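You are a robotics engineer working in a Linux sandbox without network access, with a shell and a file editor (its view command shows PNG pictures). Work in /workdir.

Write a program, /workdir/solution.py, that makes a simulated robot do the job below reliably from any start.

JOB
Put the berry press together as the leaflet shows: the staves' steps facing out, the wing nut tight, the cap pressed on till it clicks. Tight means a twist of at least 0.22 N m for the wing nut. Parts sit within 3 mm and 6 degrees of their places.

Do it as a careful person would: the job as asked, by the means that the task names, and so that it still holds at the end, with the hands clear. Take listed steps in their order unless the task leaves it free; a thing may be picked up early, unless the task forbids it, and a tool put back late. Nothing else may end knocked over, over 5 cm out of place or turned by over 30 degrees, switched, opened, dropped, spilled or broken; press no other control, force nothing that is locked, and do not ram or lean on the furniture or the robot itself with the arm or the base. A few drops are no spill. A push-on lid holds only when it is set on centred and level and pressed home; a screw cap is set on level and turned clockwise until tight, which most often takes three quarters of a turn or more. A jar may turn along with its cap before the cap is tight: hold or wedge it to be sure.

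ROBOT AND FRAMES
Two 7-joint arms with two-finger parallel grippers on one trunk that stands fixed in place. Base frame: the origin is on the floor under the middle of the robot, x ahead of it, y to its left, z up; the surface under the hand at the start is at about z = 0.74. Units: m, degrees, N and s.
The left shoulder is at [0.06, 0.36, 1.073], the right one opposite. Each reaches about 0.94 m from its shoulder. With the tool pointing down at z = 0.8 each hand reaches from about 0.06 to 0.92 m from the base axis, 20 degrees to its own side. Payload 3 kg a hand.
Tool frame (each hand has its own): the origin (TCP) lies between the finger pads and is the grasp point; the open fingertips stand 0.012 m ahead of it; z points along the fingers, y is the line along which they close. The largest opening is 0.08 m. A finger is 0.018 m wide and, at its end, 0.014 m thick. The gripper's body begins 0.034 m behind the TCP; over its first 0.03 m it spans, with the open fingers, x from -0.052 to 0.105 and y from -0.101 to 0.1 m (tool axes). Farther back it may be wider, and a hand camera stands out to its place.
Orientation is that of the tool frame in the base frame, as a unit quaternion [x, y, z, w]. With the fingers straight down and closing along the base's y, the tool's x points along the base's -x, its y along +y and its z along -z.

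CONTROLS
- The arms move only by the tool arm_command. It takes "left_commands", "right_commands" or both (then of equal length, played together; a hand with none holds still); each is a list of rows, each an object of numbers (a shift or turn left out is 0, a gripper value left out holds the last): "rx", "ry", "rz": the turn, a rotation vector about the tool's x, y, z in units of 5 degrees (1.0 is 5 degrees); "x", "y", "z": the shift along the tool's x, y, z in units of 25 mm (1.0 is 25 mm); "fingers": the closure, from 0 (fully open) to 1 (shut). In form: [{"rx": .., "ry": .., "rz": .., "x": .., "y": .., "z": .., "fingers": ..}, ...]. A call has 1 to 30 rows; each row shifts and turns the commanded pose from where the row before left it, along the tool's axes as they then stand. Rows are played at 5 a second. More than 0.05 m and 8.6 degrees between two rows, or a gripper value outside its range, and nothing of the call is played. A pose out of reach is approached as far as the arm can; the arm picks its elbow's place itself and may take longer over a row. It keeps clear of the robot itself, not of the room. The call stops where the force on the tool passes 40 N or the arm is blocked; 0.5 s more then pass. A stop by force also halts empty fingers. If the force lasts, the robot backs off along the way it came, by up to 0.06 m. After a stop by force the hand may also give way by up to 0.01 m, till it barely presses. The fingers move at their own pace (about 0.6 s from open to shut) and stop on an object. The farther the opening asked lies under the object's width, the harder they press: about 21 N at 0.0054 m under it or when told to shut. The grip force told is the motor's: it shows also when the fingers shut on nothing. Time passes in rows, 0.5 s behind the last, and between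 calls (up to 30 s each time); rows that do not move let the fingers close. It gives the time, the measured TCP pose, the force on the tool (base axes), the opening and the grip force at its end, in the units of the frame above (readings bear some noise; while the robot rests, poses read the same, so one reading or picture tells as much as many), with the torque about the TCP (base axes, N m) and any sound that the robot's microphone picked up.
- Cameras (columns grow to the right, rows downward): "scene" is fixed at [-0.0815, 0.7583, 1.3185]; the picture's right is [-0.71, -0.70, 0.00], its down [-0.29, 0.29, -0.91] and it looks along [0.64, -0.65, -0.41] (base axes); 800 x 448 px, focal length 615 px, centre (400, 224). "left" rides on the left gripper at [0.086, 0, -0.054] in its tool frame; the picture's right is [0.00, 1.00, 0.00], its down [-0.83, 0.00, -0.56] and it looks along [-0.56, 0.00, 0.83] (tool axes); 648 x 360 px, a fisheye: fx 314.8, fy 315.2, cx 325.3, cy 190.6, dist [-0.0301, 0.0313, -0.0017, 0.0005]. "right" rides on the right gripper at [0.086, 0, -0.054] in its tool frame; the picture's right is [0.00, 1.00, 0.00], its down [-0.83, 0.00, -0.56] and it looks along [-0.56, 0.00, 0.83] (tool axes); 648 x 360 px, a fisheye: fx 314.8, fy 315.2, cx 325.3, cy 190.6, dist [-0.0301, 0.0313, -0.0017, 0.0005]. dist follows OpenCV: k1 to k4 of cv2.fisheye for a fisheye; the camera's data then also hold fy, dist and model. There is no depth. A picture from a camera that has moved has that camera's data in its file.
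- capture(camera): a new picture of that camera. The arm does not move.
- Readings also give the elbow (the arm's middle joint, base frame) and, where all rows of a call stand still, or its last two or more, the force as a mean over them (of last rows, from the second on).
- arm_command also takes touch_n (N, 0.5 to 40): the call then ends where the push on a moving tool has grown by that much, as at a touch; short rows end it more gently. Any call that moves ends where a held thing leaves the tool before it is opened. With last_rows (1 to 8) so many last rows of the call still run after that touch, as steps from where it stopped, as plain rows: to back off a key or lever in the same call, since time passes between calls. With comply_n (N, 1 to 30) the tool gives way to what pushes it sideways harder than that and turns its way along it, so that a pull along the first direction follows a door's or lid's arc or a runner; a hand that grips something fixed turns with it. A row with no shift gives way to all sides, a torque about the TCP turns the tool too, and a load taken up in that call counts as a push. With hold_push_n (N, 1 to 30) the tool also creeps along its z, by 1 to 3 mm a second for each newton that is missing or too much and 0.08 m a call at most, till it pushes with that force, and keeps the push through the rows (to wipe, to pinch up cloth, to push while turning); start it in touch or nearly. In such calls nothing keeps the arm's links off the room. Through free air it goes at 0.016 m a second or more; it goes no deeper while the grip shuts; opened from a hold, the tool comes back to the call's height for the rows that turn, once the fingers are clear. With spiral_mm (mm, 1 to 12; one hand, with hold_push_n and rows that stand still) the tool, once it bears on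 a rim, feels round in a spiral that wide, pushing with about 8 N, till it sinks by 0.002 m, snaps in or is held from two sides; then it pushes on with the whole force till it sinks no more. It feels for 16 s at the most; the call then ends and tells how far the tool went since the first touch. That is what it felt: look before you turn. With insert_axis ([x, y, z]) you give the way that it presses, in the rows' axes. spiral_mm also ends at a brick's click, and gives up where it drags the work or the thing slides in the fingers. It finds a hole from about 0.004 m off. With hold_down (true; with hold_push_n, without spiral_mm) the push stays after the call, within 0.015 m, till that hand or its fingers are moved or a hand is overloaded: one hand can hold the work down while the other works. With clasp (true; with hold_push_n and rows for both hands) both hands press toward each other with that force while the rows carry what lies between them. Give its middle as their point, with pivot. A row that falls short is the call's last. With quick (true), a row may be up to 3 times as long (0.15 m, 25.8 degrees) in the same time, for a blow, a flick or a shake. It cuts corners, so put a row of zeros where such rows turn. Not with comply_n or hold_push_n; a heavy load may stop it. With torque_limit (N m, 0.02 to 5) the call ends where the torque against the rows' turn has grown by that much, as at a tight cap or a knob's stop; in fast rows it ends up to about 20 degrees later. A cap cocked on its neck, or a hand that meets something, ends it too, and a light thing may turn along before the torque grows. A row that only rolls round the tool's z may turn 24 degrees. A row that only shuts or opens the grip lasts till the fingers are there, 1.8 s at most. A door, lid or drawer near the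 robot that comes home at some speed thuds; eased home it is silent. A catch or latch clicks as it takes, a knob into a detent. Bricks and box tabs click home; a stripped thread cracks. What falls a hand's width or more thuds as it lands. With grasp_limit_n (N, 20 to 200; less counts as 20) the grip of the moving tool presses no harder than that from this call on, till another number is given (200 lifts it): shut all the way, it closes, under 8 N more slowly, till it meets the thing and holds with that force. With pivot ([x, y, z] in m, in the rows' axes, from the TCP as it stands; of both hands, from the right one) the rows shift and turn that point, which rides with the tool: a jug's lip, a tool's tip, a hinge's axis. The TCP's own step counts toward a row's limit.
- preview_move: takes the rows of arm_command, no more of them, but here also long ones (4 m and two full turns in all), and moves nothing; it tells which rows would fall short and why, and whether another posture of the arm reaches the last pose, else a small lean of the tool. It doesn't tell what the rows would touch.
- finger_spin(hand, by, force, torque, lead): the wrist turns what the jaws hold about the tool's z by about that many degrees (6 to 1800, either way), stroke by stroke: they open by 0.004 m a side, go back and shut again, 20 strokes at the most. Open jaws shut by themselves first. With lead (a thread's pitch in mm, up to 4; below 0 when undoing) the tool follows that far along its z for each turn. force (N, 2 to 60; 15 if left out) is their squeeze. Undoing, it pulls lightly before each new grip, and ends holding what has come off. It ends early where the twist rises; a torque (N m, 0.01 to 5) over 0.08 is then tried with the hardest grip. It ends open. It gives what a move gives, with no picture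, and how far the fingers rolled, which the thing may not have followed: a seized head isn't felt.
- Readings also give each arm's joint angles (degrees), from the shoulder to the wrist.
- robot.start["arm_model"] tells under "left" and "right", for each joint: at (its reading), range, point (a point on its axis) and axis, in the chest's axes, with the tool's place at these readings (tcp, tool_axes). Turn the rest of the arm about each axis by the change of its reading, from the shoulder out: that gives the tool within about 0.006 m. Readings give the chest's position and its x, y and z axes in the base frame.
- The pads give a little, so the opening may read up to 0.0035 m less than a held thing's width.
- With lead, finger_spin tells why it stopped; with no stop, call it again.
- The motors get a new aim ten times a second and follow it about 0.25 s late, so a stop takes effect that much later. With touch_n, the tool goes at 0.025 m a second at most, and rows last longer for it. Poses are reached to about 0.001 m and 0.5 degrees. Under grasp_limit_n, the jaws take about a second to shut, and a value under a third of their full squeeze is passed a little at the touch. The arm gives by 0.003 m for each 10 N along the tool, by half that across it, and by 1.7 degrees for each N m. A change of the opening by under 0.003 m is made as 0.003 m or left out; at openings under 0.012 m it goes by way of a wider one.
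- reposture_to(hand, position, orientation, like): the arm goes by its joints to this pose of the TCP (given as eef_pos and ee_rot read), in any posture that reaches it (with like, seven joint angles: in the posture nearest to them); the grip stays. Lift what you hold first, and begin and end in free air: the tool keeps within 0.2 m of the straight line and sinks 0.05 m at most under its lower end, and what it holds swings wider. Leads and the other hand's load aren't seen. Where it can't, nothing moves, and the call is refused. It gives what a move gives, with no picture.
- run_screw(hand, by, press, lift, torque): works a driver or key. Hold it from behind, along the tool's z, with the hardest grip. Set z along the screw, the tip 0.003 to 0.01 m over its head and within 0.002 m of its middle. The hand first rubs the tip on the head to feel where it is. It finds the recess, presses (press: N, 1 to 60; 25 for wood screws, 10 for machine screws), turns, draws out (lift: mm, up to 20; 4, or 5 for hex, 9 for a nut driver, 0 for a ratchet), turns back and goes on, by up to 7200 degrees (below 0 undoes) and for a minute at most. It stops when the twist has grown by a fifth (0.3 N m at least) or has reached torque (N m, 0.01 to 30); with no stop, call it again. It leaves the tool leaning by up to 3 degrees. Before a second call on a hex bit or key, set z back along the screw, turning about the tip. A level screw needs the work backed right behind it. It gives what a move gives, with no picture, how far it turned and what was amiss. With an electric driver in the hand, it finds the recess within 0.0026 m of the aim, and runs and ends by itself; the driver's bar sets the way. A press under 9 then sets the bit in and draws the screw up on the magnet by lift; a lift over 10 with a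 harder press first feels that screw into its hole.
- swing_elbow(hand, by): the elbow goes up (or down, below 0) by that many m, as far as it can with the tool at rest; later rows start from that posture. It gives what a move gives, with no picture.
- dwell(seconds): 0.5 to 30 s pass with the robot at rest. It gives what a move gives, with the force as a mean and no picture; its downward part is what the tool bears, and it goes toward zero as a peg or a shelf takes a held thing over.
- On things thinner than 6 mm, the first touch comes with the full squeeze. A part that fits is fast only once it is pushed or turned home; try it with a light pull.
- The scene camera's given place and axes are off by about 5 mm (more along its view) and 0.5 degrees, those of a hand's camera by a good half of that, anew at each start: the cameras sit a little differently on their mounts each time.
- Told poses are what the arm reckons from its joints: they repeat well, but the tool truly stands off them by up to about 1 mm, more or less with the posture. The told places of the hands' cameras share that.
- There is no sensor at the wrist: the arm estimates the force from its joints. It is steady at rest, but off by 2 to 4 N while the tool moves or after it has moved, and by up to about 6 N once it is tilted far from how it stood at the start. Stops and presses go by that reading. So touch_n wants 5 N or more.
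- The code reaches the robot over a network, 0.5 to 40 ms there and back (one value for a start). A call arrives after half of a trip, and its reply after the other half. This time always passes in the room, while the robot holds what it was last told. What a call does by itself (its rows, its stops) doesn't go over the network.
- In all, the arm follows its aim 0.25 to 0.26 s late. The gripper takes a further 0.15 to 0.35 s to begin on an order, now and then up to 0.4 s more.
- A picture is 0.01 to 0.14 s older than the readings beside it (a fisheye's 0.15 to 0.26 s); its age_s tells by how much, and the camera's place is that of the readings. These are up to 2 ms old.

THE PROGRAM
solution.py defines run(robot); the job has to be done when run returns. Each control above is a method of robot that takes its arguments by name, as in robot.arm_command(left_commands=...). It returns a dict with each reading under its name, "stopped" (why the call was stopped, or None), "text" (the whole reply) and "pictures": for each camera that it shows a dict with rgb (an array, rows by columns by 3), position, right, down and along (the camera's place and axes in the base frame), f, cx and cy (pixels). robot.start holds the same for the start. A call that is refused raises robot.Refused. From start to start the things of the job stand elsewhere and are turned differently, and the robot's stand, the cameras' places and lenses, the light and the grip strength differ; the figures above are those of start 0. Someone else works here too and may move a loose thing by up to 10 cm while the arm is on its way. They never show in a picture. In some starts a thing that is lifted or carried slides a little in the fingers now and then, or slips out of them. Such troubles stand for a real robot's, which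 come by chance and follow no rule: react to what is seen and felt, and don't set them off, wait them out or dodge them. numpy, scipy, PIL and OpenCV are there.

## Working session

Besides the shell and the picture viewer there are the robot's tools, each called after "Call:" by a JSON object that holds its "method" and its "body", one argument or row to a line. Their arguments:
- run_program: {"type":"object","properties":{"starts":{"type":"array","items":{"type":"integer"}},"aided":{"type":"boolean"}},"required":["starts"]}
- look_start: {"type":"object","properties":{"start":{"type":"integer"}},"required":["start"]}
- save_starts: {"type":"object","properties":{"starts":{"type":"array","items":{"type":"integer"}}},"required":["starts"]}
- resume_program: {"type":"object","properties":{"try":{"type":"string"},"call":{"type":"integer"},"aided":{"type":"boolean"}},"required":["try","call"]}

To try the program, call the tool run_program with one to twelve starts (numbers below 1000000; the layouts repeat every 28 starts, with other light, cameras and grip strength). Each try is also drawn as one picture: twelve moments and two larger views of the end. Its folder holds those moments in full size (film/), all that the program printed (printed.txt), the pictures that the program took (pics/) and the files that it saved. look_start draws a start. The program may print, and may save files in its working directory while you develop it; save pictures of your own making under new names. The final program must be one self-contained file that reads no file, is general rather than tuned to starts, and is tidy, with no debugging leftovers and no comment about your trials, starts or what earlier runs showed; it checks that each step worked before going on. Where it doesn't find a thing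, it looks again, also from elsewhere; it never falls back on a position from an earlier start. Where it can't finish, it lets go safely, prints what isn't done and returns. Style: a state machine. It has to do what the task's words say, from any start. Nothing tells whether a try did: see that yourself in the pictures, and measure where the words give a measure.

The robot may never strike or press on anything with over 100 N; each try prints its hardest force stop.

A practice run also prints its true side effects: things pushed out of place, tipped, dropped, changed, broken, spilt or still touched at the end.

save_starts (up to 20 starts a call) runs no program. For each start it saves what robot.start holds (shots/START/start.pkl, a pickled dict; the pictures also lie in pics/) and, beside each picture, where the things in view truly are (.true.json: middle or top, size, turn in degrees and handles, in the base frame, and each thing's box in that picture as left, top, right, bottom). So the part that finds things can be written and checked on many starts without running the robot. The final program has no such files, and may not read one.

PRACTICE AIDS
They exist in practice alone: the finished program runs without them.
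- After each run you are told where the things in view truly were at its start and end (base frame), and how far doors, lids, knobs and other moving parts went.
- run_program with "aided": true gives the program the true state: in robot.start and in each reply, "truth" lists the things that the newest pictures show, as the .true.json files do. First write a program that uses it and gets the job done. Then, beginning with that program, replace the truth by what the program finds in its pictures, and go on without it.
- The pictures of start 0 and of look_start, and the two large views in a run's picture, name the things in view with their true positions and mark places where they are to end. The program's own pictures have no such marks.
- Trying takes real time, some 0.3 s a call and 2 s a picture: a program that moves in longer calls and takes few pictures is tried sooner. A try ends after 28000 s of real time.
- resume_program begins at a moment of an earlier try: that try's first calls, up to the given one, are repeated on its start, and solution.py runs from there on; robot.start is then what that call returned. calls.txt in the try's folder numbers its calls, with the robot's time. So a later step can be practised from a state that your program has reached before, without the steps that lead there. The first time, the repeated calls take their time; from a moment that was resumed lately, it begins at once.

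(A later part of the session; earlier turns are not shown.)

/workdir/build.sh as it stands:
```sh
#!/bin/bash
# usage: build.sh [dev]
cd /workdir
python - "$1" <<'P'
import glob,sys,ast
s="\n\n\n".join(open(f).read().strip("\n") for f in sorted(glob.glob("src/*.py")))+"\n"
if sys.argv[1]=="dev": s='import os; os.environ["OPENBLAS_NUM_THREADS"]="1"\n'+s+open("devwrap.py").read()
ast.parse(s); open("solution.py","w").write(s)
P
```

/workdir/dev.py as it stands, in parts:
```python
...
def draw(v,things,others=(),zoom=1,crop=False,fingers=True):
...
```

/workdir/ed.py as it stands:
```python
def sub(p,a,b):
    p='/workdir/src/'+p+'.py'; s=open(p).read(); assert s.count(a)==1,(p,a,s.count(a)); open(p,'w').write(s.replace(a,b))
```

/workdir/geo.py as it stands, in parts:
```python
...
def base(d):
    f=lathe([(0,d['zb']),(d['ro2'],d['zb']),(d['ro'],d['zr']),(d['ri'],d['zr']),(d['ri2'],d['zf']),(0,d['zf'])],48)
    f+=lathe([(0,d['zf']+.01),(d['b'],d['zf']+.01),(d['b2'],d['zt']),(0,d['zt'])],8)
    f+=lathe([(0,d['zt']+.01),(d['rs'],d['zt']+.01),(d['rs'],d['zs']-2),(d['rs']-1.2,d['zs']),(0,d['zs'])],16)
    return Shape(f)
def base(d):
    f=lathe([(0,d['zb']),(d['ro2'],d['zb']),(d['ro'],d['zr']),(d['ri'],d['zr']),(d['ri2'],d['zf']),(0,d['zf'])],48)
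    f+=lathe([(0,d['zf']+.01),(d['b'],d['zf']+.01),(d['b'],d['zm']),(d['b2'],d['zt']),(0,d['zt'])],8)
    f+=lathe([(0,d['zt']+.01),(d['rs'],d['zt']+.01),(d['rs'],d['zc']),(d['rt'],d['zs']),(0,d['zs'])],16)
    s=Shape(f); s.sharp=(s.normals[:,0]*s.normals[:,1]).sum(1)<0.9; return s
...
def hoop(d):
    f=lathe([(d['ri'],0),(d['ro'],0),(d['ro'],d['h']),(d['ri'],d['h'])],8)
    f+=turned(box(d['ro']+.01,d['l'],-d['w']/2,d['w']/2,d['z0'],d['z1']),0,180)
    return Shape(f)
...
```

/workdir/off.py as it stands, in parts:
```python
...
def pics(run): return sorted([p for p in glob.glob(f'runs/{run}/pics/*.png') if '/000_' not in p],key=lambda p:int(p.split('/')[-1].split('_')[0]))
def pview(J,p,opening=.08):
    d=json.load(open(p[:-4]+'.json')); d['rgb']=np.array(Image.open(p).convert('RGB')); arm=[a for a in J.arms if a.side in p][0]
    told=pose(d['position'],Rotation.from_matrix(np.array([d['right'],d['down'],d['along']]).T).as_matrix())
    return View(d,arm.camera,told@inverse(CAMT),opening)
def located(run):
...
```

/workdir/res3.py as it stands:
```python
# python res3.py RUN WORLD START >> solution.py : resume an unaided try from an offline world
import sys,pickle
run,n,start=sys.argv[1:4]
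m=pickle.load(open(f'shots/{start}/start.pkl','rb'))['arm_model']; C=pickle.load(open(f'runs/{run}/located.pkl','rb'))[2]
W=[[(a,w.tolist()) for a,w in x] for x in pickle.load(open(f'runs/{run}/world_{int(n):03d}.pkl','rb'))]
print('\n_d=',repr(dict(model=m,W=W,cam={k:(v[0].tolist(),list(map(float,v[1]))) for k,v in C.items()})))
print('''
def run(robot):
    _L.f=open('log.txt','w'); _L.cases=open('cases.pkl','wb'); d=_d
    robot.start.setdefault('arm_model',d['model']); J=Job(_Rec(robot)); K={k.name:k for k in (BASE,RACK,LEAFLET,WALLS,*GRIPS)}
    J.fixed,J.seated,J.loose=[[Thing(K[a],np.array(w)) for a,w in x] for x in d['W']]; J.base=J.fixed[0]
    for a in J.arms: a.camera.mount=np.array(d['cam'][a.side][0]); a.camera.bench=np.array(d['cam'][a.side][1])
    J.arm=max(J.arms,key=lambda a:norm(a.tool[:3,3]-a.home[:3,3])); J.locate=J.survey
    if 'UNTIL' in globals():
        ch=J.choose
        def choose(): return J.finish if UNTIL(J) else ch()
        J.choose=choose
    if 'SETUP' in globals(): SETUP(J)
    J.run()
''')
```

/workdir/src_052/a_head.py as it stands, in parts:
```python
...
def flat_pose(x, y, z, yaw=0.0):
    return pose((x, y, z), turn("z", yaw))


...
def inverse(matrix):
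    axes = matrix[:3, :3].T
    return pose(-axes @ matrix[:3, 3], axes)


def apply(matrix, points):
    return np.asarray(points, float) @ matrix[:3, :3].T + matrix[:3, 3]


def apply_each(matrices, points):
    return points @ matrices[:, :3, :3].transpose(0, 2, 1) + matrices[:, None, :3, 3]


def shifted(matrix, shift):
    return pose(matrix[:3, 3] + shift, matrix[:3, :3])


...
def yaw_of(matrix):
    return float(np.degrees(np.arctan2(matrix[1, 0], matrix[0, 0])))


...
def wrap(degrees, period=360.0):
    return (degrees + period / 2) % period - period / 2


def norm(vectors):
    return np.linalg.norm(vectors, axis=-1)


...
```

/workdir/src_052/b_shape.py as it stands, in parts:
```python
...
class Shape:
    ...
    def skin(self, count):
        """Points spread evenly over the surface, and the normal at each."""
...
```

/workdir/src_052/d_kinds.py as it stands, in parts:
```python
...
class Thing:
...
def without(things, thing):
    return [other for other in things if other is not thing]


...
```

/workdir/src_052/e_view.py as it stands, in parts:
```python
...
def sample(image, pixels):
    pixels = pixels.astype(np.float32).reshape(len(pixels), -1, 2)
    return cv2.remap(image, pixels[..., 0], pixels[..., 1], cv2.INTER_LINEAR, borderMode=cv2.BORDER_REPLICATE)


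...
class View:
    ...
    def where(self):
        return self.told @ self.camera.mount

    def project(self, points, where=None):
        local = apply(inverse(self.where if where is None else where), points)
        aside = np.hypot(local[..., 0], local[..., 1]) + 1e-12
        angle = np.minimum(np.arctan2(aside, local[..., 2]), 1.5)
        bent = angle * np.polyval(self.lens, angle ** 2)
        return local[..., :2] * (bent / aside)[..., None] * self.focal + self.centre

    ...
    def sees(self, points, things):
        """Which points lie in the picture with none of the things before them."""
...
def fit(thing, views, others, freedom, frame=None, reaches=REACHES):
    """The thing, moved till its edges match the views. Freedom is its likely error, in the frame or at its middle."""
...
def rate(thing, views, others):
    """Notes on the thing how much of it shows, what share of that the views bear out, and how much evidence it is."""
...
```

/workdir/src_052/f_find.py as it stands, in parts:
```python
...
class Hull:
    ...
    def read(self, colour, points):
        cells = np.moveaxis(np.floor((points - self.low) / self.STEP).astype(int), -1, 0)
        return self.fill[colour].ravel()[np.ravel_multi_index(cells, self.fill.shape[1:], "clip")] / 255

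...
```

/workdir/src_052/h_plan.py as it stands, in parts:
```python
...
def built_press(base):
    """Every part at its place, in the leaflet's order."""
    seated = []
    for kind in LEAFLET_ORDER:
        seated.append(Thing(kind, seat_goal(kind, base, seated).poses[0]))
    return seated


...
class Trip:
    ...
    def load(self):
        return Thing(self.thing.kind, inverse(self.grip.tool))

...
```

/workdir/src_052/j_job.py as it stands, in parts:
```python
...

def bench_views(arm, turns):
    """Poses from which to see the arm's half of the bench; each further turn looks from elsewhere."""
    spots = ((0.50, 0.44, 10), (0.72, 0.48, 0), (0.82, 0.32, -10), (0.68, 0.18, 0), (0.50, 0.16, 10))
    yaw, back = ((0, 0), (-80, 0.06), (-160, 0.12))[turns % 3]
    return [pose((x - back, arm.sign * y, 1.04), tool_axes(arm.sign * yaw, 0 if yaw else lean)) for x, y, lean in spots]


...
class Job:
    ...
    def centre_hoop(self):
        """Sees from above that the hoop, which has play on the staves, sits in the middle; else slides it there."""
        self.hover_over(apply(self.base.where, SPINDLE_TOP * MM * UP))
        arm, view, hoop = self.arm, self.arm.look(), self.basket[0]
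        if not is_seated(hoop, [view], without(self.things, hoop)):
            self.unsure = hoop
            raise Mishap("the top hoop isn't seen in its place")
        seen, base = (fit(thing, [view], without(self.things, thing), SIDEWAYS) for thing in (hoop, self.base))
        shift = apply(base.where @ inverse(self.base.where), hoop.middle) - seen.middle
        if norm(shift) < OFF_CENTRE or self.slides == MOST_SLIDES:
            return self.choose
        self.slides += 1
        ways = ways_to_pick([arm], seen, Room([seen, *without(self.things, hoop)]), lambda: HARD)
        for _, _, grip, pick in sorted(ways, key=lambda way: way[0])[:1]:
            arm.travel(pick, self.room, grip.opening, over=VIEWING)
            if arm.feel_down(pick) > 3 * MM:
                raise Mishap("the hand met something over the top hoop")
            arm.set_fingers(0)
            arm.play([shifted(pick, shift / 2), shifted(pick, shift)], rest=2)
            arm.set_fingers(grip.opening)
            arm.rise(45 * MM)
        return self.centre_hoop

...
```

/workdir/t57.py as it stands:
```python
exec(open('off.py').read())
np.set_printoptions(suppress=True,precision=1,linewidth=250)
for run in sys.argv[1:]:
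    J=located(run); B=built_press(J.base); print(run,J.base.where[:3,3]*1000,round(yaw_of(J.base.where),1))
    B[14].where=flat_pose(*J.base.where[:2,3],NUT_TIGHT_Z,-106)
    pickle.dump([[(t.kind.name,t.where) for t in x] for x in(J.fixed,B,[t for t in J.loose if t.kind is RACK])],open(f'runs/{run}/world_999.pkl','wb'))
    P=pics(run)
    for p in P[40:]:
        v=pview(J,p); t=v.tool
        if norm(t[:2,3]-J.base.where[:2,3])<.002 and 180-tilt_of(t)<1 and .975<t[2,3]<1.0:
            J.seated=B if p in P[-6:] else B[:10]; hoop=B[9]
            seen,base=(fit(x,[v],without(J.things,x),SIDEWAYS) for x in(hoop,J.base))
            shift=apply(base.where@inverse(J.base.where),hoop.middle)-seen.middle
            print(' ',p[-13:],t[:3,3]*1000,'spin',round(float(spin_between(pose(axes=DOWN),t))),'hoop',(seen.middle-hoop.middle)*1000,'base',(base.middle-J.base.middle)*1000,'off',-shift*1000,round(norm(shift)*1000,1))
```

```bash
cd /workdir; sed -n '/^class Outline/,$p' src/e_view.py; cat > t58.py <<'E'
exec(open('off.py').read())
np.set_printoptions(suppress=True,precision=1,linewidth=250)
run='054_start246'; J=located(run); B=built_press(J.base); B[14].where=flat_pose(*J.base.where[:2,3],NUT_TIGHT_Z,166); J.seated=B; J.loose=[]; hoop=B[9]
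v=pview(J,f'runs/{run}/pics/676_right.png'); O=without(J.things,hoop); ims=[]
for dy in (0,-1.5,-3,-4.5,1.5,3):
    g=Thing(HOOP,shifted(hoop.where,(0,dy*MM,0))); s=rate(fit(g,[v],O,SIDEWAYS),[v],O); r=rate(g,[v],O)
    print(dy,(s.middle-hoop.middle)*1000,round(s.agreement,3),round(s.evidence,1),'unfitted',round(r.agreement,3),round(r.evidence,1))
    if dy in(0,-3): ims.append(draw(v,[g],O,zoom=3,crop=30))
h=min(i.shape[0] for i in ims); Image.fromarray(np.hstack([i[:h] for i in ims])).save('o.png')
E
python t58.py
```

```text
class Outline:
    """Points on the edges of a thing that a view should show, and where the picture has an edge near each."""

    def __init__(self, view, thing, others):
        shape, self.view, self.colour = thing.kind.shape, view, thing.kind.colour
        eye = apply(inverse(thing.where), view.where[:3, 3])
        facing = (unit(eye - shape.ends.mean(1, keepdims=True)) * shape.normals).sum(2)
        contour = (facing[:, 0] > 0) != (facing[:, 1] > 0)
        edges = np.flatnonzero(contour | ((facing > GRAZING).all(1) & shape.sharp))
        ends = view.project(apply(thing.where, shape.ends[edges]))
        length = np.cumsum(np.r_[0, np.minimum(norm(ends[:, 1] - ends[:, 0]), 600)])
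        self.spacing = np.clip(length[-1] / 200, 2.5, 10)
        marks = np.interp(np.arange(self.spacing / 2, length[-1], self.spacing), length, np.arange(len(length)))
        edges, share = edges[marks.astype(int)], marks[:, None] % 1
        points = shape.ends[edges, 0] * (1 - share) + shape.ends[edges, 1] * share
        seen = view.sees(apply(thing.where, points), [thing, *others])
        edges, self.points = edges[seen], points[seen]
        self.contour = contour[edges]
        self.along = unit(shape.ends[edges, 1] - shape.ends[edges, 0])
        self.outward = unit(shape.normals[edges].sum(1))
        self.per_mm = view.focal[0] * MM / norm(self.points - eye)
        self.zoom = max(1.0, np.median(self.per_mm) / 1.6) if seen.any() else 1.0

    def measure(self, where, reach):
        """Finds the best edge within reach (pixels; more of them in a close view) across each point."""
        reach = np.round(2 * reach * self.zoom) / 2
        pixels, ahead, outside = (self.view.project(apply(where, self.points + 0.2 * MM * d))
                                  for d in (0, self.along, self.outward))
        along = unit(ahead - pixels)
        across = along[:, ::-1] * (1, -1)
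        across *= np.where(((outside - pixels) * across).sum(1) < 0, -1, 1)[:, None]
        steps = np.arange(-reach - 1, reach + 1.1, 0.5)
        line = pixels[:, None] + steps[:, None] * across[:, None]
        profile = sum(sample(self.view.image, line + k * along[:, None]) for k in (-1, 0, 1)) / 3
        slope = norm(profile[:, 2:] - profile[:, :-2])
        peak = (slope[:, 1:-1] >= slope[:, :-2]) & (slope[:, 1:-1] > slope[:, 2:])
        inner, outer = (sample(self.view.colours[self.colour], line[:, 2:-2] + k * across[:, None]) / 255
                        for k in (-2, 2))
        fitting = (0.15 + inner) * np.where(self.contour[:, None], 1.3 - outer, 0.3 + outer)
        merit = peak * np.minimum(slope[:, 1:-1], 12 + 0.2 * slope[:, 1:-1]) * fitting
        best = (merit * np.exp(-(steps[2:-2] / reach) ** 2)).argmax(1)
        rows = np.arange(len(best))
        before, top, after = (slope[rows, best + k] for k in range(3))
        bend = np.minimum(before - 2 * top + after, -1e-6)
        self.offsets = steps[best + 2] + np.clip(0.25 * (before - after) / bend, -1, 1)
        self.found, self.across = pixels + self.offsets[:, None] * across, across
        self.weights = np.clip((top - 2.5) / 7, 0, 1) * peak[rows, best]

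    def errors(self, where, camera=None, swell=0.0):
        """How far each point lies from its edge. Swell (mm) allows for rounded edges and blur, which alter sizes."""
        pixels = self.view.project(apply(where, self.points), camera)
        misses = ((pixels - self.found) * self.across).sum(1) + swell * self.per_mm * self.contour
        return misses * self.weights / self.zoom

    def matches(self):
        """How well each point lies on its edge (0 to 1), at the swell that suits best."""
        misses = self.offsets - np.linspace(-0.5, 0.5, 5)[:, None] * self.per_mm * self.contour
        return max(self.weights * np.exp(-(misses / 1.2 / self.zoom) ** 2), key=np.sum)


def outlines(thing, views, others):
    found = [Outline(view, thing, [*others, *view.fingers]) for view in views]
    return [outline for outline in found if len(outline.points) > 3]


def improve(errors, guess, scale):
    """Robust Gauss-Newton steps on parameters given in units of their expected spread."""
    now = errors(guess)
    slopes = np.column_stack([(errors(guess + 0.01 * k) - now) / 0.01 for k in np.eye(len(guess))])
    change = np.zeros(len(guess))
    for _ in range(4):
        weighted = slopes.T / (1 + ((now + slopes @ change) / scale) ** 2) / (2 * scale) ** 2
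        change = -np.linalg.solve(weighted @ slopes + np.eye(len(guess)), weighted @ now + guess)
    return guess + change


def spread(shift, degrees):
    return np.r_[np.array(shift) * MM, np.radians(degrees)]


ON_BENCH = spread((8, 8, 0), (0, 0, 20))
ANYHOW = spread((6, 6, 6), (12, 12, 12))
REACHES = (6, 4, 2.5, 1.5)


def fit(thing, views, others, freedom, frame=None, reaches=REACHES):
    """The thing, moved till its edges match the views. Freedom is its likely error, in the frame or at its middle."""
    frame = pose(thing.middle) if frame is None else frame
    shows_yaw = thing.kind.fold <= 8 or not thing.upright
    free, local = np.flatnonzero(freedom[:6 if shows_yaw else 5]), inverse(frame) @ thing.where

    def moved(values):
        six = np.zeros(6)
        six[free] = values[1:] * freedom[free]
        return frame @ twist(six) @ local

    def errors(values):
        where = moved(values)
        return np.concatenate([outline.errors(where, swell=0.4 * values[0]) for outline in lines])

    values = np.zeros(1 + len(free))
    for count, reach in enumerate(reaches):
        if count % 2 == 0:
            lines = outlines(Thing(thing.kind, moved(values)), views, others)
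        if not lines:
            break
        for outline in lines:
            outline.measure(moved(values), reach)
        values = improve(errors, values, reach / 4)
    return Thing(thing.kind, moved(values))


def rate(thing, views, others):
    """Notes on the thing how much of it shows, what share of that the views bear out, and how much evidence it is."""
    points, normals = apply(thing.where, thing.kind.skin), thing.kind.skin_normals @ thing.where[:3, :3].T
    tints, matches = [], []
    thing.shown = thing.agreement = thing.evidence = 0.0
    for outline in outlines(thing, views, others):
        view = outline.view
        front = points[(unit(view.where[:3, 3] - points) * normals).sum(1) > 0.3]
        seen = front[view.sees(front, [thing, *others, *view.fingers])]
        if len(seen):
            outline.measure(thing.where, 2.5)
            matches.append(outline.matches())
            tints.append(sample(view.colours[thing.kind.colour], view.project(seen)).ravel() / 255)
            thing.shown = max(thing.shown, len(seen) / len(front))
            thing.evidence += outline.spacing * (matches[-1] - 0.3).sum()
    if matches:
        tint = min(1.0, np.concatenate(tints).mean() / 0.7)
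        thing.agreement, thing.evidence = np.concatenate(matches).mean() * tint, thing.evidence * tint
    return thing


def best_fit(guesses, views, others, freedom, frame=None, reaches=REACHES):
    """The fit, among those from these guesses, with the most evidence; in doubt, the upright one."""
    fits = [rate(fit(guess, views, others, freedom, frame, reaches), views, others) for guess in guesses]
    return max(fits, key=lambda thing: thing.evidence * (1.05 if thing.upright else 1))


def unless_beaten(expected, rival):
    """The expected fit, unless the rival agrees better and has clearly more evidence."""
    beaten = rival.agreement > expected.agreement and rival.evidence > 1.25 * max(expected.evidence, 0) + 15
    return rival if beaten else expected


def calibrate(camera, base, views):
    """Sets the camera's mount from its views of the base and of its own finger pads; returns the base as it sees it."""
    freedom = np.r_[spread((3, 3, 3), (0.4, 0.4, 0.4)), spread((5, 5, 1), (0, 0, 3))]
    first_mount, pads = camera.mount, each_finger(PAD, views[0].tool, views[0].opening)

    def poses(values):
        return first_mount @ twist((values * freedom)[:6]), base.where @ twist((values * freedom)[6:])

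    def errors(values):
        mount, where = poses(values)
        return np.concatenate([line.errors(where, line.view.told @ mount) for line in lines]
                              + [line.errors(pad.where, line.view.told @ mount) for line, pad in zip(pad_lines, pads)])

    values = np.zeros(12)
    for reach in (10, 7, 5, 3, 2, 2, 1.5):
        camera.mount, where = poses(values)
        lines = outlines(Thing(BASE, where), views, [])
        pad_lines = [Outline(views[0], pad, []) for pad in pads]
        for line in lines:
            line.measure(where, reach)
        for line, pad in zip(pad_lines, pads):
            line.measure(pad.where, 2.5 * reach)
            line.weights *= line.points[:, 1] > 3 * MM  # the gripping face is grooved
        values = improve(errors, values, reach / 4)
    camera.mount, where = poses(values)
    return Thing(BASE, where)

0 [ 0.8 -0.4  0. ] 0.53 366.3 unfitted 0.571 431.4
-1.5 [ 1.2 -2.4  0. ] 0.556 398.8 unfitted 0.423 191.3
-3 [ 0.8 -2.6  0. ] 0.537 365.1 unfitted 0.588 426.7
-4.5 [ 0.8 -2.6  0. ] 0.528 349.5 unfitted 0.408 166.6
1.5 [ 0.5 -0.3  0. ] 0.543 386.4 unfitted 0.364 102.6
3 [0.3 0.4 0. ] 0.553 402.8 unfitted 0.392 128.2
```

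View /workdir/o.png

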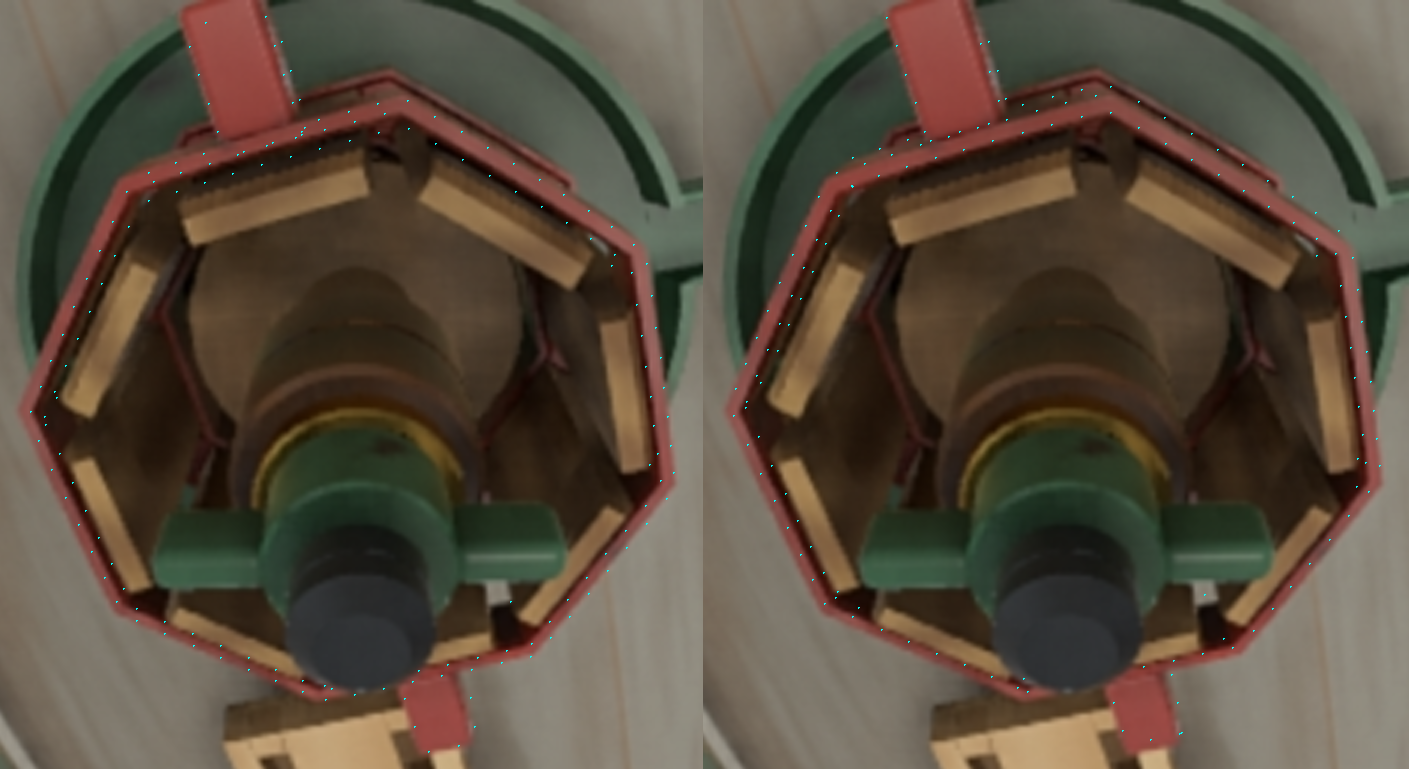

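```bash
cd /workdir; sed -n '1,/^class Outline/p' src/e_view.py; cat > t59.py <<'E'
exec(open('off.py').read())
k=int(sys.argv[1])
for d in sorted(glob.glob('runs/05[24]_*'))[k::2]: located(d.split('/')[1])
E
(python t59.py 0 &); timeout 570 python t59.py 1; ls runs/05[24]*/located.pkl | wc -l
```

```text
# ---------------------------------------------------------------- pictures

def each_finger(kind, tool, opening):
    return [Thing(kind, tool @ flat_pose(0, 0, 0, yaw) @ pose((0, opening / 2, 0))) for yaw in (0, 180)]


def sample(image, pixels):
    pixels = pixels.astype(np.float32).reshape(len(pixels), -1, 2)
    return cv2.remap(image, pixels[..., 0], pixels[..., 1], cv2.INTER_LINEAR, borderMode=cv2.BORDER_REPLICATE)


class Camera:
    """What is learnt about a hand's camera: how it truly sits on its mount, and how it sees the bench's colour."""

    def __init__(self):
        self.mount = np.eye(4)
        self.bench = None


class View:
    """One picture of a hand's fisheye camera."""

    COARSE = 4

    def __init__(self, picture, camera, tool, opening):
        axes = np.array([picture["right"], picture["down"], picture["along"]]).T
        self.told = pose(picture["position"], Rotation.from_matrix(axes).as_matrix())
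        self.focal, self.centre = np.array([picture["f"], picture["fy"]]), np.array([picture["cx"], picture["cy"]])
        self.lens = [*picture["dist"][::-1], 1.0]
        self.camera, self.tool, self.opening = camera, tool, opening
        self.fingers = each_finger(FINGER, tool, opening)
        rgb = np.asarray(picture["rgb"], np.float32)
        self.size = np.array(rgb.shape[1::-1])
        logs = np.log(cv2.GaussianBlur(rgb, (0, 0), 0.8) + 10)
        tones = np.stack([logs[..., 0] - logs[..., 1], logs[..., 1] - logs[..., 2], logs[..., 1]], -1)
        bench = self.bench_tone(tones)
        self.image = cv2.GaussianBlur(rgb, (0, 0), 0.5) * float(140 / np.exp(bench[2]))
        self.colours = self.classify(tones - bench, rgb[..., 0] > 248)

    @property
    def where(self):
        return self.told @ self.camera.mount

    def project(self, points, where=None):
        local = apply(inverse(self.where if where is None else where), points)
        aside = np.hypot(local[..., 0], local[..., 1]) + 1e-12
        angle = np.minimum(np.arctan2(aside, local[..., 2]), 1.5)
        bent = angle * np.polyval(self.lens, angle ** 2)
        return local[..., :2] * (bent / aside)[..., None] * self.focal + self.centre

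    def coarse_rays(self):
        """The ray through the middle of each block of pixels."""
        grid = np.meshgrid(*(np.arange(self.COARSE // 2, n, self.COARSE) for n in self.size))
        flat = (np.stack(grid, -1).reshape(-1, 2) - self.centre) / self.focal
        angle = bent = norm(flat)
        for _ in range(5):
            angle = bent / np.polyval(self.lens, angle ** 2)
        return np.column_stack([unit(flat) * np.sin(angle)[:, None], np.cos(angle)]) @ self.where[:3, :3].T

    def inside(self, pixels, margin=5):
        in_frame = ((pixels > margin) & (pixels < self.size - margin - 1)).all(-1)
        return in_frame & (norm((pixels - self.centre) / self.focal) < 1.05)

    def bench_tone(self, tones):
        """The bench's colour in this picture; the camera's first picture tells what to look for."""
        half, rays = self.COARSE // 2, self.coarse_rays()
        tones = tones[half::self.COARSE, half::self.COARSE].reshape(-1, 3)[rays[:, 2] < -0.7]
        if self.camera.bench is None:
            self.camera.bench = np.median(tones, 0)
        alike = (abs(tones - self.camera.bench) < (0.07, 0.07, 0.8)).all(1)
        return np.median(tones[alike], 0) if alike.sum() > 200 else self.camera.bench

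    @staticmethod
    def classify(tones, glare):
        """For each colour of the palette, how likely each pixel has it (0 to 255)."""
        likely = []
        for lit, shaded, width in PALETTE:
            offset, line = (tones - lit) / width, (shaded - lit) / width
            offset -= np.clip(offset @ line / (line @ line), 0, 1)[..., None] * line
            likely.append((1 + np.einsum("ijk,ijk->ij", offset, offset) / 4) ** -4)
        likely[WOOD][glare] += 0.1
        return (255 * np.array(likely) / sum(likely)).astype(np.uint8)

    def sees(self, points, things):
        """Which points lie in the picture with none of the things before them."""
        seen = self.inside(self.project(points))
        eye = self.where[:3, 3]
        rays = points[seen] - eye
        seen[seen] = first_hit(things, eye, rays) > 1 - 0.7 * MM / norm(rays)
        return seen


# ---------------------------------------------------------------- fitting shapes to pictures

GRAZING = 0.08  # the two edges of a face that is seen more nearly edge-on look like one


class Outline:
20
```

```bash
cd /workdir; sleep 30; pkill -f t59.py; (python t59.py 0 &); python t59.py 1; while pgrep -f "t59.py 0" >/dev/null; do sleep 3; done; ls runs/05[24]*/located.pkl | wc -l
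```

```text
24
```

```bash
cd /workdir; cat > t60.py <<'E'
exec(open('off.py').read())
np.set_printoptions(suppress=True,precision=1,linewidth=250)
TR={228:(0,1),229:(0,0),230:(1,-1),231:(1,0),232:(0,-1),233:(0,-2),234:(0,0),235:(0,1),236:(-1,0),237:(0,0),253:(1,-1),254:(0,-1),238:(0,0),239:(-2,0),240:(-1,-1),241:(-1,2),242:(-1,0),243:(1,1),244:(1,-1),245:(-1,0),246:(0,-3),247:(0,1),248:(1,-1),249:(1,-1)}
def rim_fit(hoop, view, others):
    points, normals = hoop.kind.shape.skin(3000)
    rim = points[normals @ hoop.where[2, :3] > 0.9]
    rim = rim[view.sees(apply(hoop.where, rim), others)]
    shifts = np.arange(-4.5, 4.6, 0.3) * MM
    poses = np.array([hoop.where @ flat_pose(x, y, 0, yaw) for x, y, yaw in itertools.product(shifts, shifts, range(-3, 4))])
    redness = sample(view.image[..., 0] - view.image[..., 1], view.project(apply_each(poses, rim)))
    return Thing(hoop.kind, poses[redness.mean(1).argmax()])
E0,E1=[],[]
for d in sorted(glob.glob('runs/05[24]_*'))[int(sys.argv[1])::2]:
    run=d.split('/')[1]; s=int(run.split('start')[1]); J=located(run); B=built_press(J.base); B[14].where=flat_pose(*J.base.where[:2,3],NUT_TIGHT_Z,-106); J.loose=[]
    P=pics(run); out=[]
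    for p in P[-1:]:
        v=pview(J,p); J.seated=B; hoop=B[9]; O=without(J.things,hoop)
        seen,base=(fit(x,[v],without(J.things,x),SIDEWAYS) for x in(hoop,J.base)); ref=apply(base.where@inverse(J.base.where),hoop.middle)
        t0=time.time(); new=rim_fit(hoop,v,O); dt=time.time()-t0
        a,b=[(x.middle-ref)[:2]*1000 for x in(seen,new)]; E0.append(a-TR[s]); E1.append(b-TR[s])
        print(s,p[-9:-4],TR[s],'old',a,'new',b,'yaw',round(wrap(yaw_of(new.where)-90,180),1),'err',round(norm(E0[-1]),1),round(norm(E1[-1]),1),round(dt,1))
print('rms',np.sqrt((np.array(E0)**2).sum(1).mean()),np.sqrt((np.array(E1)**2).sum(1).mean()))
E
(python t60.py 0 > o1.txt 2>&1 &); python t60.py 1; sleep 5; cat o1.txt
```

```text
229 right (0, 0) old [-0.2  0.9] new [-0.4  1. ] yaw -0.9 err 0.9 1.1 0.3
231 right (1, 0) old [1.4 0.4] new [1.1 0.8] yaw -1.0 err 0.6 0.8 0.2
233 right (0, -2) old [0.8 0.2] new [ 0.5 -1.2] yaw -1.1 err 2.4 1.0 0.2
235 right (0, 1) old [-0.4  1.4] new [-0.1  2. ] yaw 0.0 err 0.6 1.0 0.2
237 right (0, 0) old [0.4 0.1] new [0.4 0.5] yaw -0.0 err 0.5 0.7 0.2
254 _left (0, -1) old [ 0.2 -1.6] new [ 0.  -1.6] yaw -1.0 err 0.6 0.6 0.2
239 right (-2, 0) old [-1.6 -0. ] new [-1.3  0.3] yaw -0.1 err 0.4 0.8 0.2
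241 _left (-1, 2) old [-0.7  1.6] new [-0.9  1.6] yaw 0.9 err 0.5 0.4 0.3
243 right (1, 1) old [1.  1.4] new [0.9 1.3] yaw -0.1 err 0.4 0.3 0.2
245 right (-1, 0) old [-0.8  0.1] new [-0.8  0.2] yaw 0.1 err 0.2 0.3 0.2
247 right (0, 1) old [0.1 1. ] new [-0.1  1. ] yaw -3.1 err 0.1 0.1 0.2
249 right (1, -1) old [ 1.4 -0.5] new [ 1.2 -0.2] yaw -1.0 err 0.6 0.8 0.2
rms 0.8492039176770004 0.7068034301967815
228 right (0, 1) old [-0.3  0.8] new [-0.4  1.2] yaw 0.1 err 0.3 0.4 0.3
230 right (1, -1) old [ 0.8 -0.9] new [ 0.6 -0.8] yaw -0.1 err 0.2 0.4 0.2
232 right (0, -1) old [ 0.3 -0.8] new [ 0.4 -0.4] yaw 0.2 err 0.4 0.7 0.2
234 right (0, 0) old [-0.2  0.1] new [-0.2  0.4] yaw -1.0 err 0.2 0.4 0.2
236 right (-1, 0) old [-1.4  0.8] new [-1.3  1.1] yaw 0.0 err 0.9 1.1 0.2
253 right (1, -1) old [ 0.8 -0.8] new [ 0.5 -0.9] yaw 0.3 err 0.3 0.5 0.2
238 right (0, 0) old [-0.1  0.4] new [0.2 1.1] yaw -1.1 err 0.4 1.1 0.2
240 right (-1, -1) old [-0.4 -1.2] new [-0.5 -1.1] yaw 0.1 err 0.6 0.5 0.3
242 right (-1, 0) old [-0.6  0.4] new [-0.6  0.8] yaw -0.1 err 0.6 0.9 0.2
244 right (1, -1) old [ 0.6 -0.7] new [ 0.4 -0.1] yaw 0.0 err 0.5 1.1 0.2
246 right (0, -3) old [ 0.5 -0. ] new [ 0.4 -1.4] yaw -0.8 err 3.0 1.6 0.2
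248 right (1, -1) old [ 0.7 -0.5] new [ 0.6 -0.1] yaw 0.0 err 0.6 1.0 0.2
rms 0.9917567332492768 0.8876661174925048
```

```bash
cd /workdir; cat > t61.py <<'E'
exec(open('t60.py').read().split('E0,E1=')[0])
def rim2(hoop, view, others, dz=0, mode=0):
    points, normals = hoop.kind.shape.skin(3000)
    rim = points[normals @ hoop.where[2, :3] > 0.9]
    if mode&2: rim=rim[norm(rim[:,:2])<68*MM]
    rim = rim[view.sees(apply(hoop.where, rim), others)]+dz*MM*UP
    shifts = np.arange(-4.5, 4.6, 0.3) * MM
    poses = np.array([hoop.where @ flat_pose(x, y, 0, yaw) for x, y, yaw in itertools.product(shifts, shifts, range(-3, 4))])
    im=view.image[..., 0] - view.image[..., 1]
    if mode&1: im=view.image[...,0]*view.colours[RED]/255
    redness = sample(im, view.project(apply_each(poses, rim)))
    return Thing(hoop.kind, poses[redness.mean(1).argmax()])
R={}
for d in sorted(glob.glob('runs/05[24]_*')):
    run=d.split('/')[1]; s=int(run.split('start')[1]); J=located(run); B=built_press(J.base); B[14].where=flat_pose(*J.base.where[:2,3],NUT_TIGHT_Z,-106); J.loose=[]
    p=pics(run)[-1]; v=pview(J,p); J.seated=B; hoop=B[9]; O=without(J.things,hoop); sg=1 if 'right' in p else -1
    base=fit(J.base,[v],without(J.things,J.base),SIDEWAYS); ref=apply(base.where@inverse(J.base.where),hoop.middle)
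    r0=rim2(hoop,v,O); r1=rim2(hoop,v,O,mode=1)
    C={'old':fit(hoop,[v],O,SIDEWAYS),'rim':r0,'rim m1':r1,'rim m2':rim2(hoop,v,O,mode=2),'rim m3':rim2(hoop,v,O,mode=3),'rim -1':rim2(hoop,v,O,-1),'rim+fit':fit(r0,[v],O,SIDEWAYS,reaches=(1.5,1.5)),'rim+fit2':fit(r0,[v],O,SIDEWAYS,reaches=(2.5,1.5,1.5)),'rim1+fit':fit(r1,[v],O,SIDEWAYS,reaches=(1.5,1.5))}
    for k,x in C.items(): R.setdefault(k,{})[s]=((x.middle-ref)[:2]*1000-TR[s])*(1,sg)
np.set_printoptions(precision=2)
for k,E in R.items():
    e=np.array(list(E.values())); print(f'{k:9}','mean',e.mean(0),'sd',e.std(0),'max',norm(e).max().round(2),'246',E[246],'233',E[233])
E
python t61.py
```

```text
old       mean [0.1  0.47] sd [0.35 0.7 ] max 3.02 246 [0.54 2.97] 233 [0.78 2.23]
rim       mean [0.03 0.59] sd [0.36 0.4 ] max 1.6 246 [0.39 1.56] 233 [0.49 0.82]
rim m1    mean [0.07 0.8 ] sd [0.39 0.42] max 2.19 246 [0.39 2.16] 233 [0.49 1.12]
rim m2    mean [0.01 0.57] sd [0.37 0.39] max 1.6 246 [0.39 1.56] 233 [0.49 0.82]
rim m3    mean [0.07 0.8 ] sd [0.4  0.43] max 2.19 246 [0.39 2.16] 233 [0.49 1.12]
rim -1    mean [0.17 0.89] sd [0.34 0.4 ] max 1.9 246 [0.39 1.86] 233 [0.79 1.12]
rim+fit   mean [0.03 0.3 ] sd [0.34 0.32] max 0.94 246 [0.12 0.91] 233 [0.48 0.41]
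rim+fit2  mean [0.06 0.29] sd [0.37 0.31] max 1.13 246 [0.78 0.82] 233 [0.42 0.39]
rim1+fit  mean [0.07 0.49] sd [0.34 0.59] max 2.93 246 [0.41 2.9 ] 233 [0.45 0.67]
```

```bash
cd /workdir; python - <<'E'
from ed import sub
sub('j_job','''def bench_views(arm, turns):''','''def slid_hoop(hoop, view, others):
    """The hoop as a view from above shows it. Its thin rim's edges look alike, so the lit rim itself is found first."""
    points, normals = hoop.kind.shape.skin(3000)
    rim = points[normals @ hoop.where[2, :3] > 0.9]
    rim, shifts = rim[view.sees(apply(hoop.where, rim), others)], np.arange(-4.5, 4.6, 0.3) * MM
    poses = hoop.where @ [flat_pose(x, y, 0, yaw) for x, y, yaw in itertools.product(shifts, shifts, range(-3, 4))]
    redness = sample(view.image[..., 0] - view.image[..., 1], view.project(apply_each(poses, rim))).mean(1)
    return fit(Thing(hoop.kind, poses[redness.argmax()]), [view], others, SIDEWAYS, reaches=(1.5, 1.5))


def bench_views(arm, turns):''')
sub('j_job','''        seen, base = (fit(thing, [view], without(self.things, thing), SIDEWAYS) for thing in (hoop, self.base))
''','''        seen = slid_hoop(hoop, view, without(self.things, hoop))
        base = fit(self.base, [view], without(self.things, self.base), SIDEWAYS)
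''')
s=open('t57.py').read().replace("            shift=","            old=seen; seen=slid_hoop(hoop,v,without(J.things,hoop))\n            shift=").replace(",round(norm(shift)*1000,1))",",round(norm(shift)*1000,1),'old',(old.middle-seen.middle-shift)[:2]*1000)").replace("t[:3,3]*1000,'spin'","'spin'").replace("'hoop',(seen.middle-hoop.middle)*1000,'base',(base.middle-J.base.middle)*1000,","")
open('t57.py','w').write(s)
E
awk 'length>120' src/*.py; python t57.py 054_start246 052_start233 041_start217 054_start241 052_start236 054_start247; grep -n swing runs/054_*/calls.txt
```

```text
054_start246 [680.8  -0.  740. ] 0.2
  381_right.png spin 75 off [ 0.8 -1.6 -0. ] 1.8 old [ 0.6 -0.1]
  /390_left.png spin -75 off [ 0.1 -2.4 -0. ] 2.4 old [ 0.1 -2.4]
  /392_left.png spin -75 off [ 0.1 -2.6 -0. ] 2.6 old [ 0.2 -2.5]
  557_right.png spin 75 off [ 0.9 -0.2 -0. ] 0.9 old [-0.1  0.1]
  645_right.png spin 119 off [ 0.4 -1.7 -0. ] 1.7 old [-0.4  0.3]
  651_right.png spin 120 off [ 0.2 -1.9 -0. ] 1.9 old [-0.7 -0.9]
  664_right.png spin 120 off [ 0.1 -2.  -0. ] 2.0 old [-0.1 -1.1]
  676_right.png spin 75 off [ 0.1 -2.1 -0. ] 2.1 old [ 0.5 -0. ]
052_start233 [680.  -50.2 740. ] -0.1
  296_right.png spin 70 off [ 1.  -1.3  0. ] 1.6 old [0.7 0.3]
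  /307_left.png spin -75 off [ 0.2 -1.8  0. ] 1.8 old [ 0.1 -1.8]
  381_right.png spin 70 off [ 0.3 -1.5  0. ] 1.6 old [0.5 0.4]
  473_right.png spin 75 off [ 0.7 -1.4  0. ] 1.5 old [ 1.1 -1. ]
  483_right.png spin 70 off [ 0.5 -1.6  0. ] 1.7 old [0.8 0.2]
041_start217 [679.8   0.6 740. ] 0.0
  /246_left.png spin -75 off [-0.8  1.3  0. ] 1.5 old [-0.9  1.3]
  /248_left.png spin -75 off [-0.9  1.2  0. ] 1.5 old [-0.9  1.2]
054_start241 [679.   0. 740.] -0.1
  526_right.png spin 75 off [-0.7  1.7  0. ] 1.8 old [-0.7  1.7]
  /583_left.png spin -75 off [-0.7  1.7  0. ] 1.9 old [-1.   1.7]
  653_right.png spin 75 off [-0.7  1.8  0. ] 1.9 old [-0.7  1.7]
  /748_left.png spin -75 off [-0.5  1.5  0. ] 1.6 old [-0.6  1.5]
  /758_left.png spin -75 off [-0.8  1.7  0. ] 1.9 old [-0.7  1.6]
052_start236 [679.   49.8 740. ] 0.0
  893_right.png spin 80 off [-0.1  0.6 -0. ] 0.6 old [-0.3  0.6]
  /901_left.png spin -75 off [-0.1  0.8 -0. ] 0.8 old [-0.1  0.8]
  /903_left.png spin -75 off [-0.   0.7 -0. ] 0.7 old [0.  0.7]
  1132_left.png spin -70 off [-1.4 -1.3 -0. ] 1.9 old [-1.4 -1.3]
  221_right.png spin 75 off [-1.6 -1.2 -0. ] 2.0 old [-1.6 -1.2]
  238_right.png spin 80 off [-1.6 -1.2 -0. ] 2.0 old [-1.6 -1.1]
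  248_right.png spin 80 off [-1.4  0.8 -0. ] 1.6 old [-1.4  0.8]
054_start247 [679.9  49.9 740. ] -0.1
  226_right.png spin 80 off [0. 1. 0.] 1.0 old [-0.1  0.9]
  /285_left.png spin -75 off [-0.4  0.5  0. ] 0.7 old [-0.3  0.5]
  /287_left.png spin -75 off [-0.2  0.5  0. ] 0.6 old [-0.3  0.5]
  360_right.png spin 80 off [-0.2  1.2  0. ] 1.2 old [0.  0.9]
  467_right.png spin 80 off [0.  0.9 0. ] 0.9 old [0.1 1. ]
runs/054_start242/calls.txt:43:43 105.8 s swing_elbow
```

```bash
cd /workdir; python - <<'E'
from ed import sub
sub('j_job','OFF_CENTRE = 1.8 * MM','OFF_CENTRE = 1.6 * MM')
E
python - <<'E'
import pickle,numpy as np
f='/workdir/runs/054_start246/world_999.pkl'; W=pickle.load(open(f,'rb')); n,w=W[1][14]; a=np.radians(166); w[:2,:2]=[[np.cos(a),-np.sin(a)],[np.sin(a),np.cos(a)]]; print(n); pickle.dump(W,open(f,'wb'))
E
./build.sh dev; python res3.py 054_start246 999 215 >> solution.py; cat >> solution.py <<'E'
def SETUP(J):
    J.tight=J.clicked=True; J.arm=J.arms[1]; J.locate=J.centre_hoop
E
```

```text
wing nut
```

Call:
{"method": "resume_program", "body": {
  "try": "runs/054_start246",
  "call": 620
}}

```text
start 246: the program ran to its end; ended at 1515 s after 14 calls; force stops 0; side effects: none; picture: runs/055_start246/film.png
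truly, at the start (base frame, m): socket ring middle [0.446, -0.179, 0.752], turned -114.0 degrees; oak stave middle [0.459, 0.162, 0.787], turned -89.0 degrees; oak stave middle [0.814, -0.033, 0.787], turned -172.0 degrees; oak stave middle [0.481, 0.202, 0.787], turned -136.0 degrees; oak stave middle [0.826, 0.066, 0.787], turned -33.0 degrees; oak stave middle [0.82, 0.122, 0.787], turned -98.0 degrees; oak stave middle [0.497, 0.353, 0.787], turned -175.0 degrees; oak stave middle [0.766, 0.42, 0.787], turned 12.0 degrees; oak stave middle [0.59, 0.356, 0.787], turned 53.0 degrees; top hoop middle [0.889, -0.323, 0.749], turned 169.0 degrees; pressing plate middle [0.59, 0.202, 0.766], turned 111.0 degrees; spacer block middle [0.877, 0.349, 0.752], turned -155.0 degrees; spacer block middle [0.583, 0.474, 0.752], turned -142.0 degrees; thrust washer middle [0.534, -0.328, 0.744], turned -167.0 degrees; wing nut middle [0.685, -0.248, 0.75], turned 175.0 degrees; spindle cap middle [0.663, -0.352, 0.749], turned 7.0 degrees
truly, at the end (base frame, m): socket ring middle [0.68, 0.0, 0.787], turned -45.0 degrees; oak stave middle [0.719, 0.039, 0.826], turned 45.0 degrees; oak stave middle [0.735, 0.001, 0.826], turned 0.0 degrees; oak stave middle [0.719, -0.039, 0.827], turned -45.0 degrees; oak stave middle [0.624, -0.001, 0.826], turned -180.0 degrees; oak stave middle [0.68, -0.055, 0.827], turned -90.0 degrees; oak stave middle [0.64, 0.039, 0.827], turned 135.0 degrees; oak stave middle [0.642, -0.04, 0.826], turned -135.0 degrees; oak stave middle [0.679, 0.055, 0.827], turned 90.0 degrees; top hoop middle [0.68, -0.001, 0.861], turned -90.0 degrees; pressing plate middle [0.68, 0.0, 0.809], turned 89.0 degrees; spacer block middle [0.68, 0.001, 0.847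], turned 145.0 degrees; spacer block middle [0.68, 0.0, 0.871], turned 178.0 degrees; thrust washer middle [0.68, 0.0, 0.887], turned -150.0 degrees; wing nut middle [0.68, 0.0, 0.901], turned 166.0 degrees; spindle cap middle [0.68, 0.0, 0.922], turned 82.0 degrees
The press is together.
```

```bash
cd /workdir; ./build.sh; cp -r src src_056; cp solution.py final_056.py; awk 'length>120' solution.py | wc -l; diff final_052.py solution.py; grep -n -E "open\(|pickle|truth|_L\b|import " solution.py
```

```text
0
1555a1556,1565
> def slid_hoop(hoop, view, others):
>     """The hoop as a view from above shows it. Its thin rim's edges look alike, so the lit rim itself is found first."""
>     points, normals = hoop.kind.shape.skin(3000)
>     rim = points[normals @ hoop.where[2, :3] > 0.9]
>     rim, shifts = rim[view.sees(apply(hoop.where, rim), others)], np.arange(-4.5, 4.6, 0.3) * MM
>     poses = hoop.where @ [flat_pose(x, y, 0, yaw) for x, y, yaw in itertools.product(shifts, shifts, range(-3, 4))]
>     redness = sample(view.image[..., 0] - view.image[..., 1], view.project(apply_each(poses, rim))).mean(1)
>     return fit(Thing(hoop.kind, poses[redness.argmax()]), [view], others, SIDEWAYS, reaches=(1.5, 1.5))
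> 
> 
1582c1592
< OFF_CENTRE = 1.8 * MM
---
> OFF_CENTRE = 1.6 * MM
1994c2004,2005
<         seen, base = (fit(thing, [view], without(self.things, thing), SIDEWAYS) for thing in (hoop, self.base))
---
>         seen = slid_hoop(hoop, view, without(self.things, hoop))
>         base = fit(self.base, [view], without(self.things, self.base), SIDEWAYS)
6:import itertools
7:import re
9:import cv2
10:import numpy as np
11:from scipy import ndimage
12:from scipy.spatial import cKDTree
13:from scipy.spatial.transform import Rotation
```

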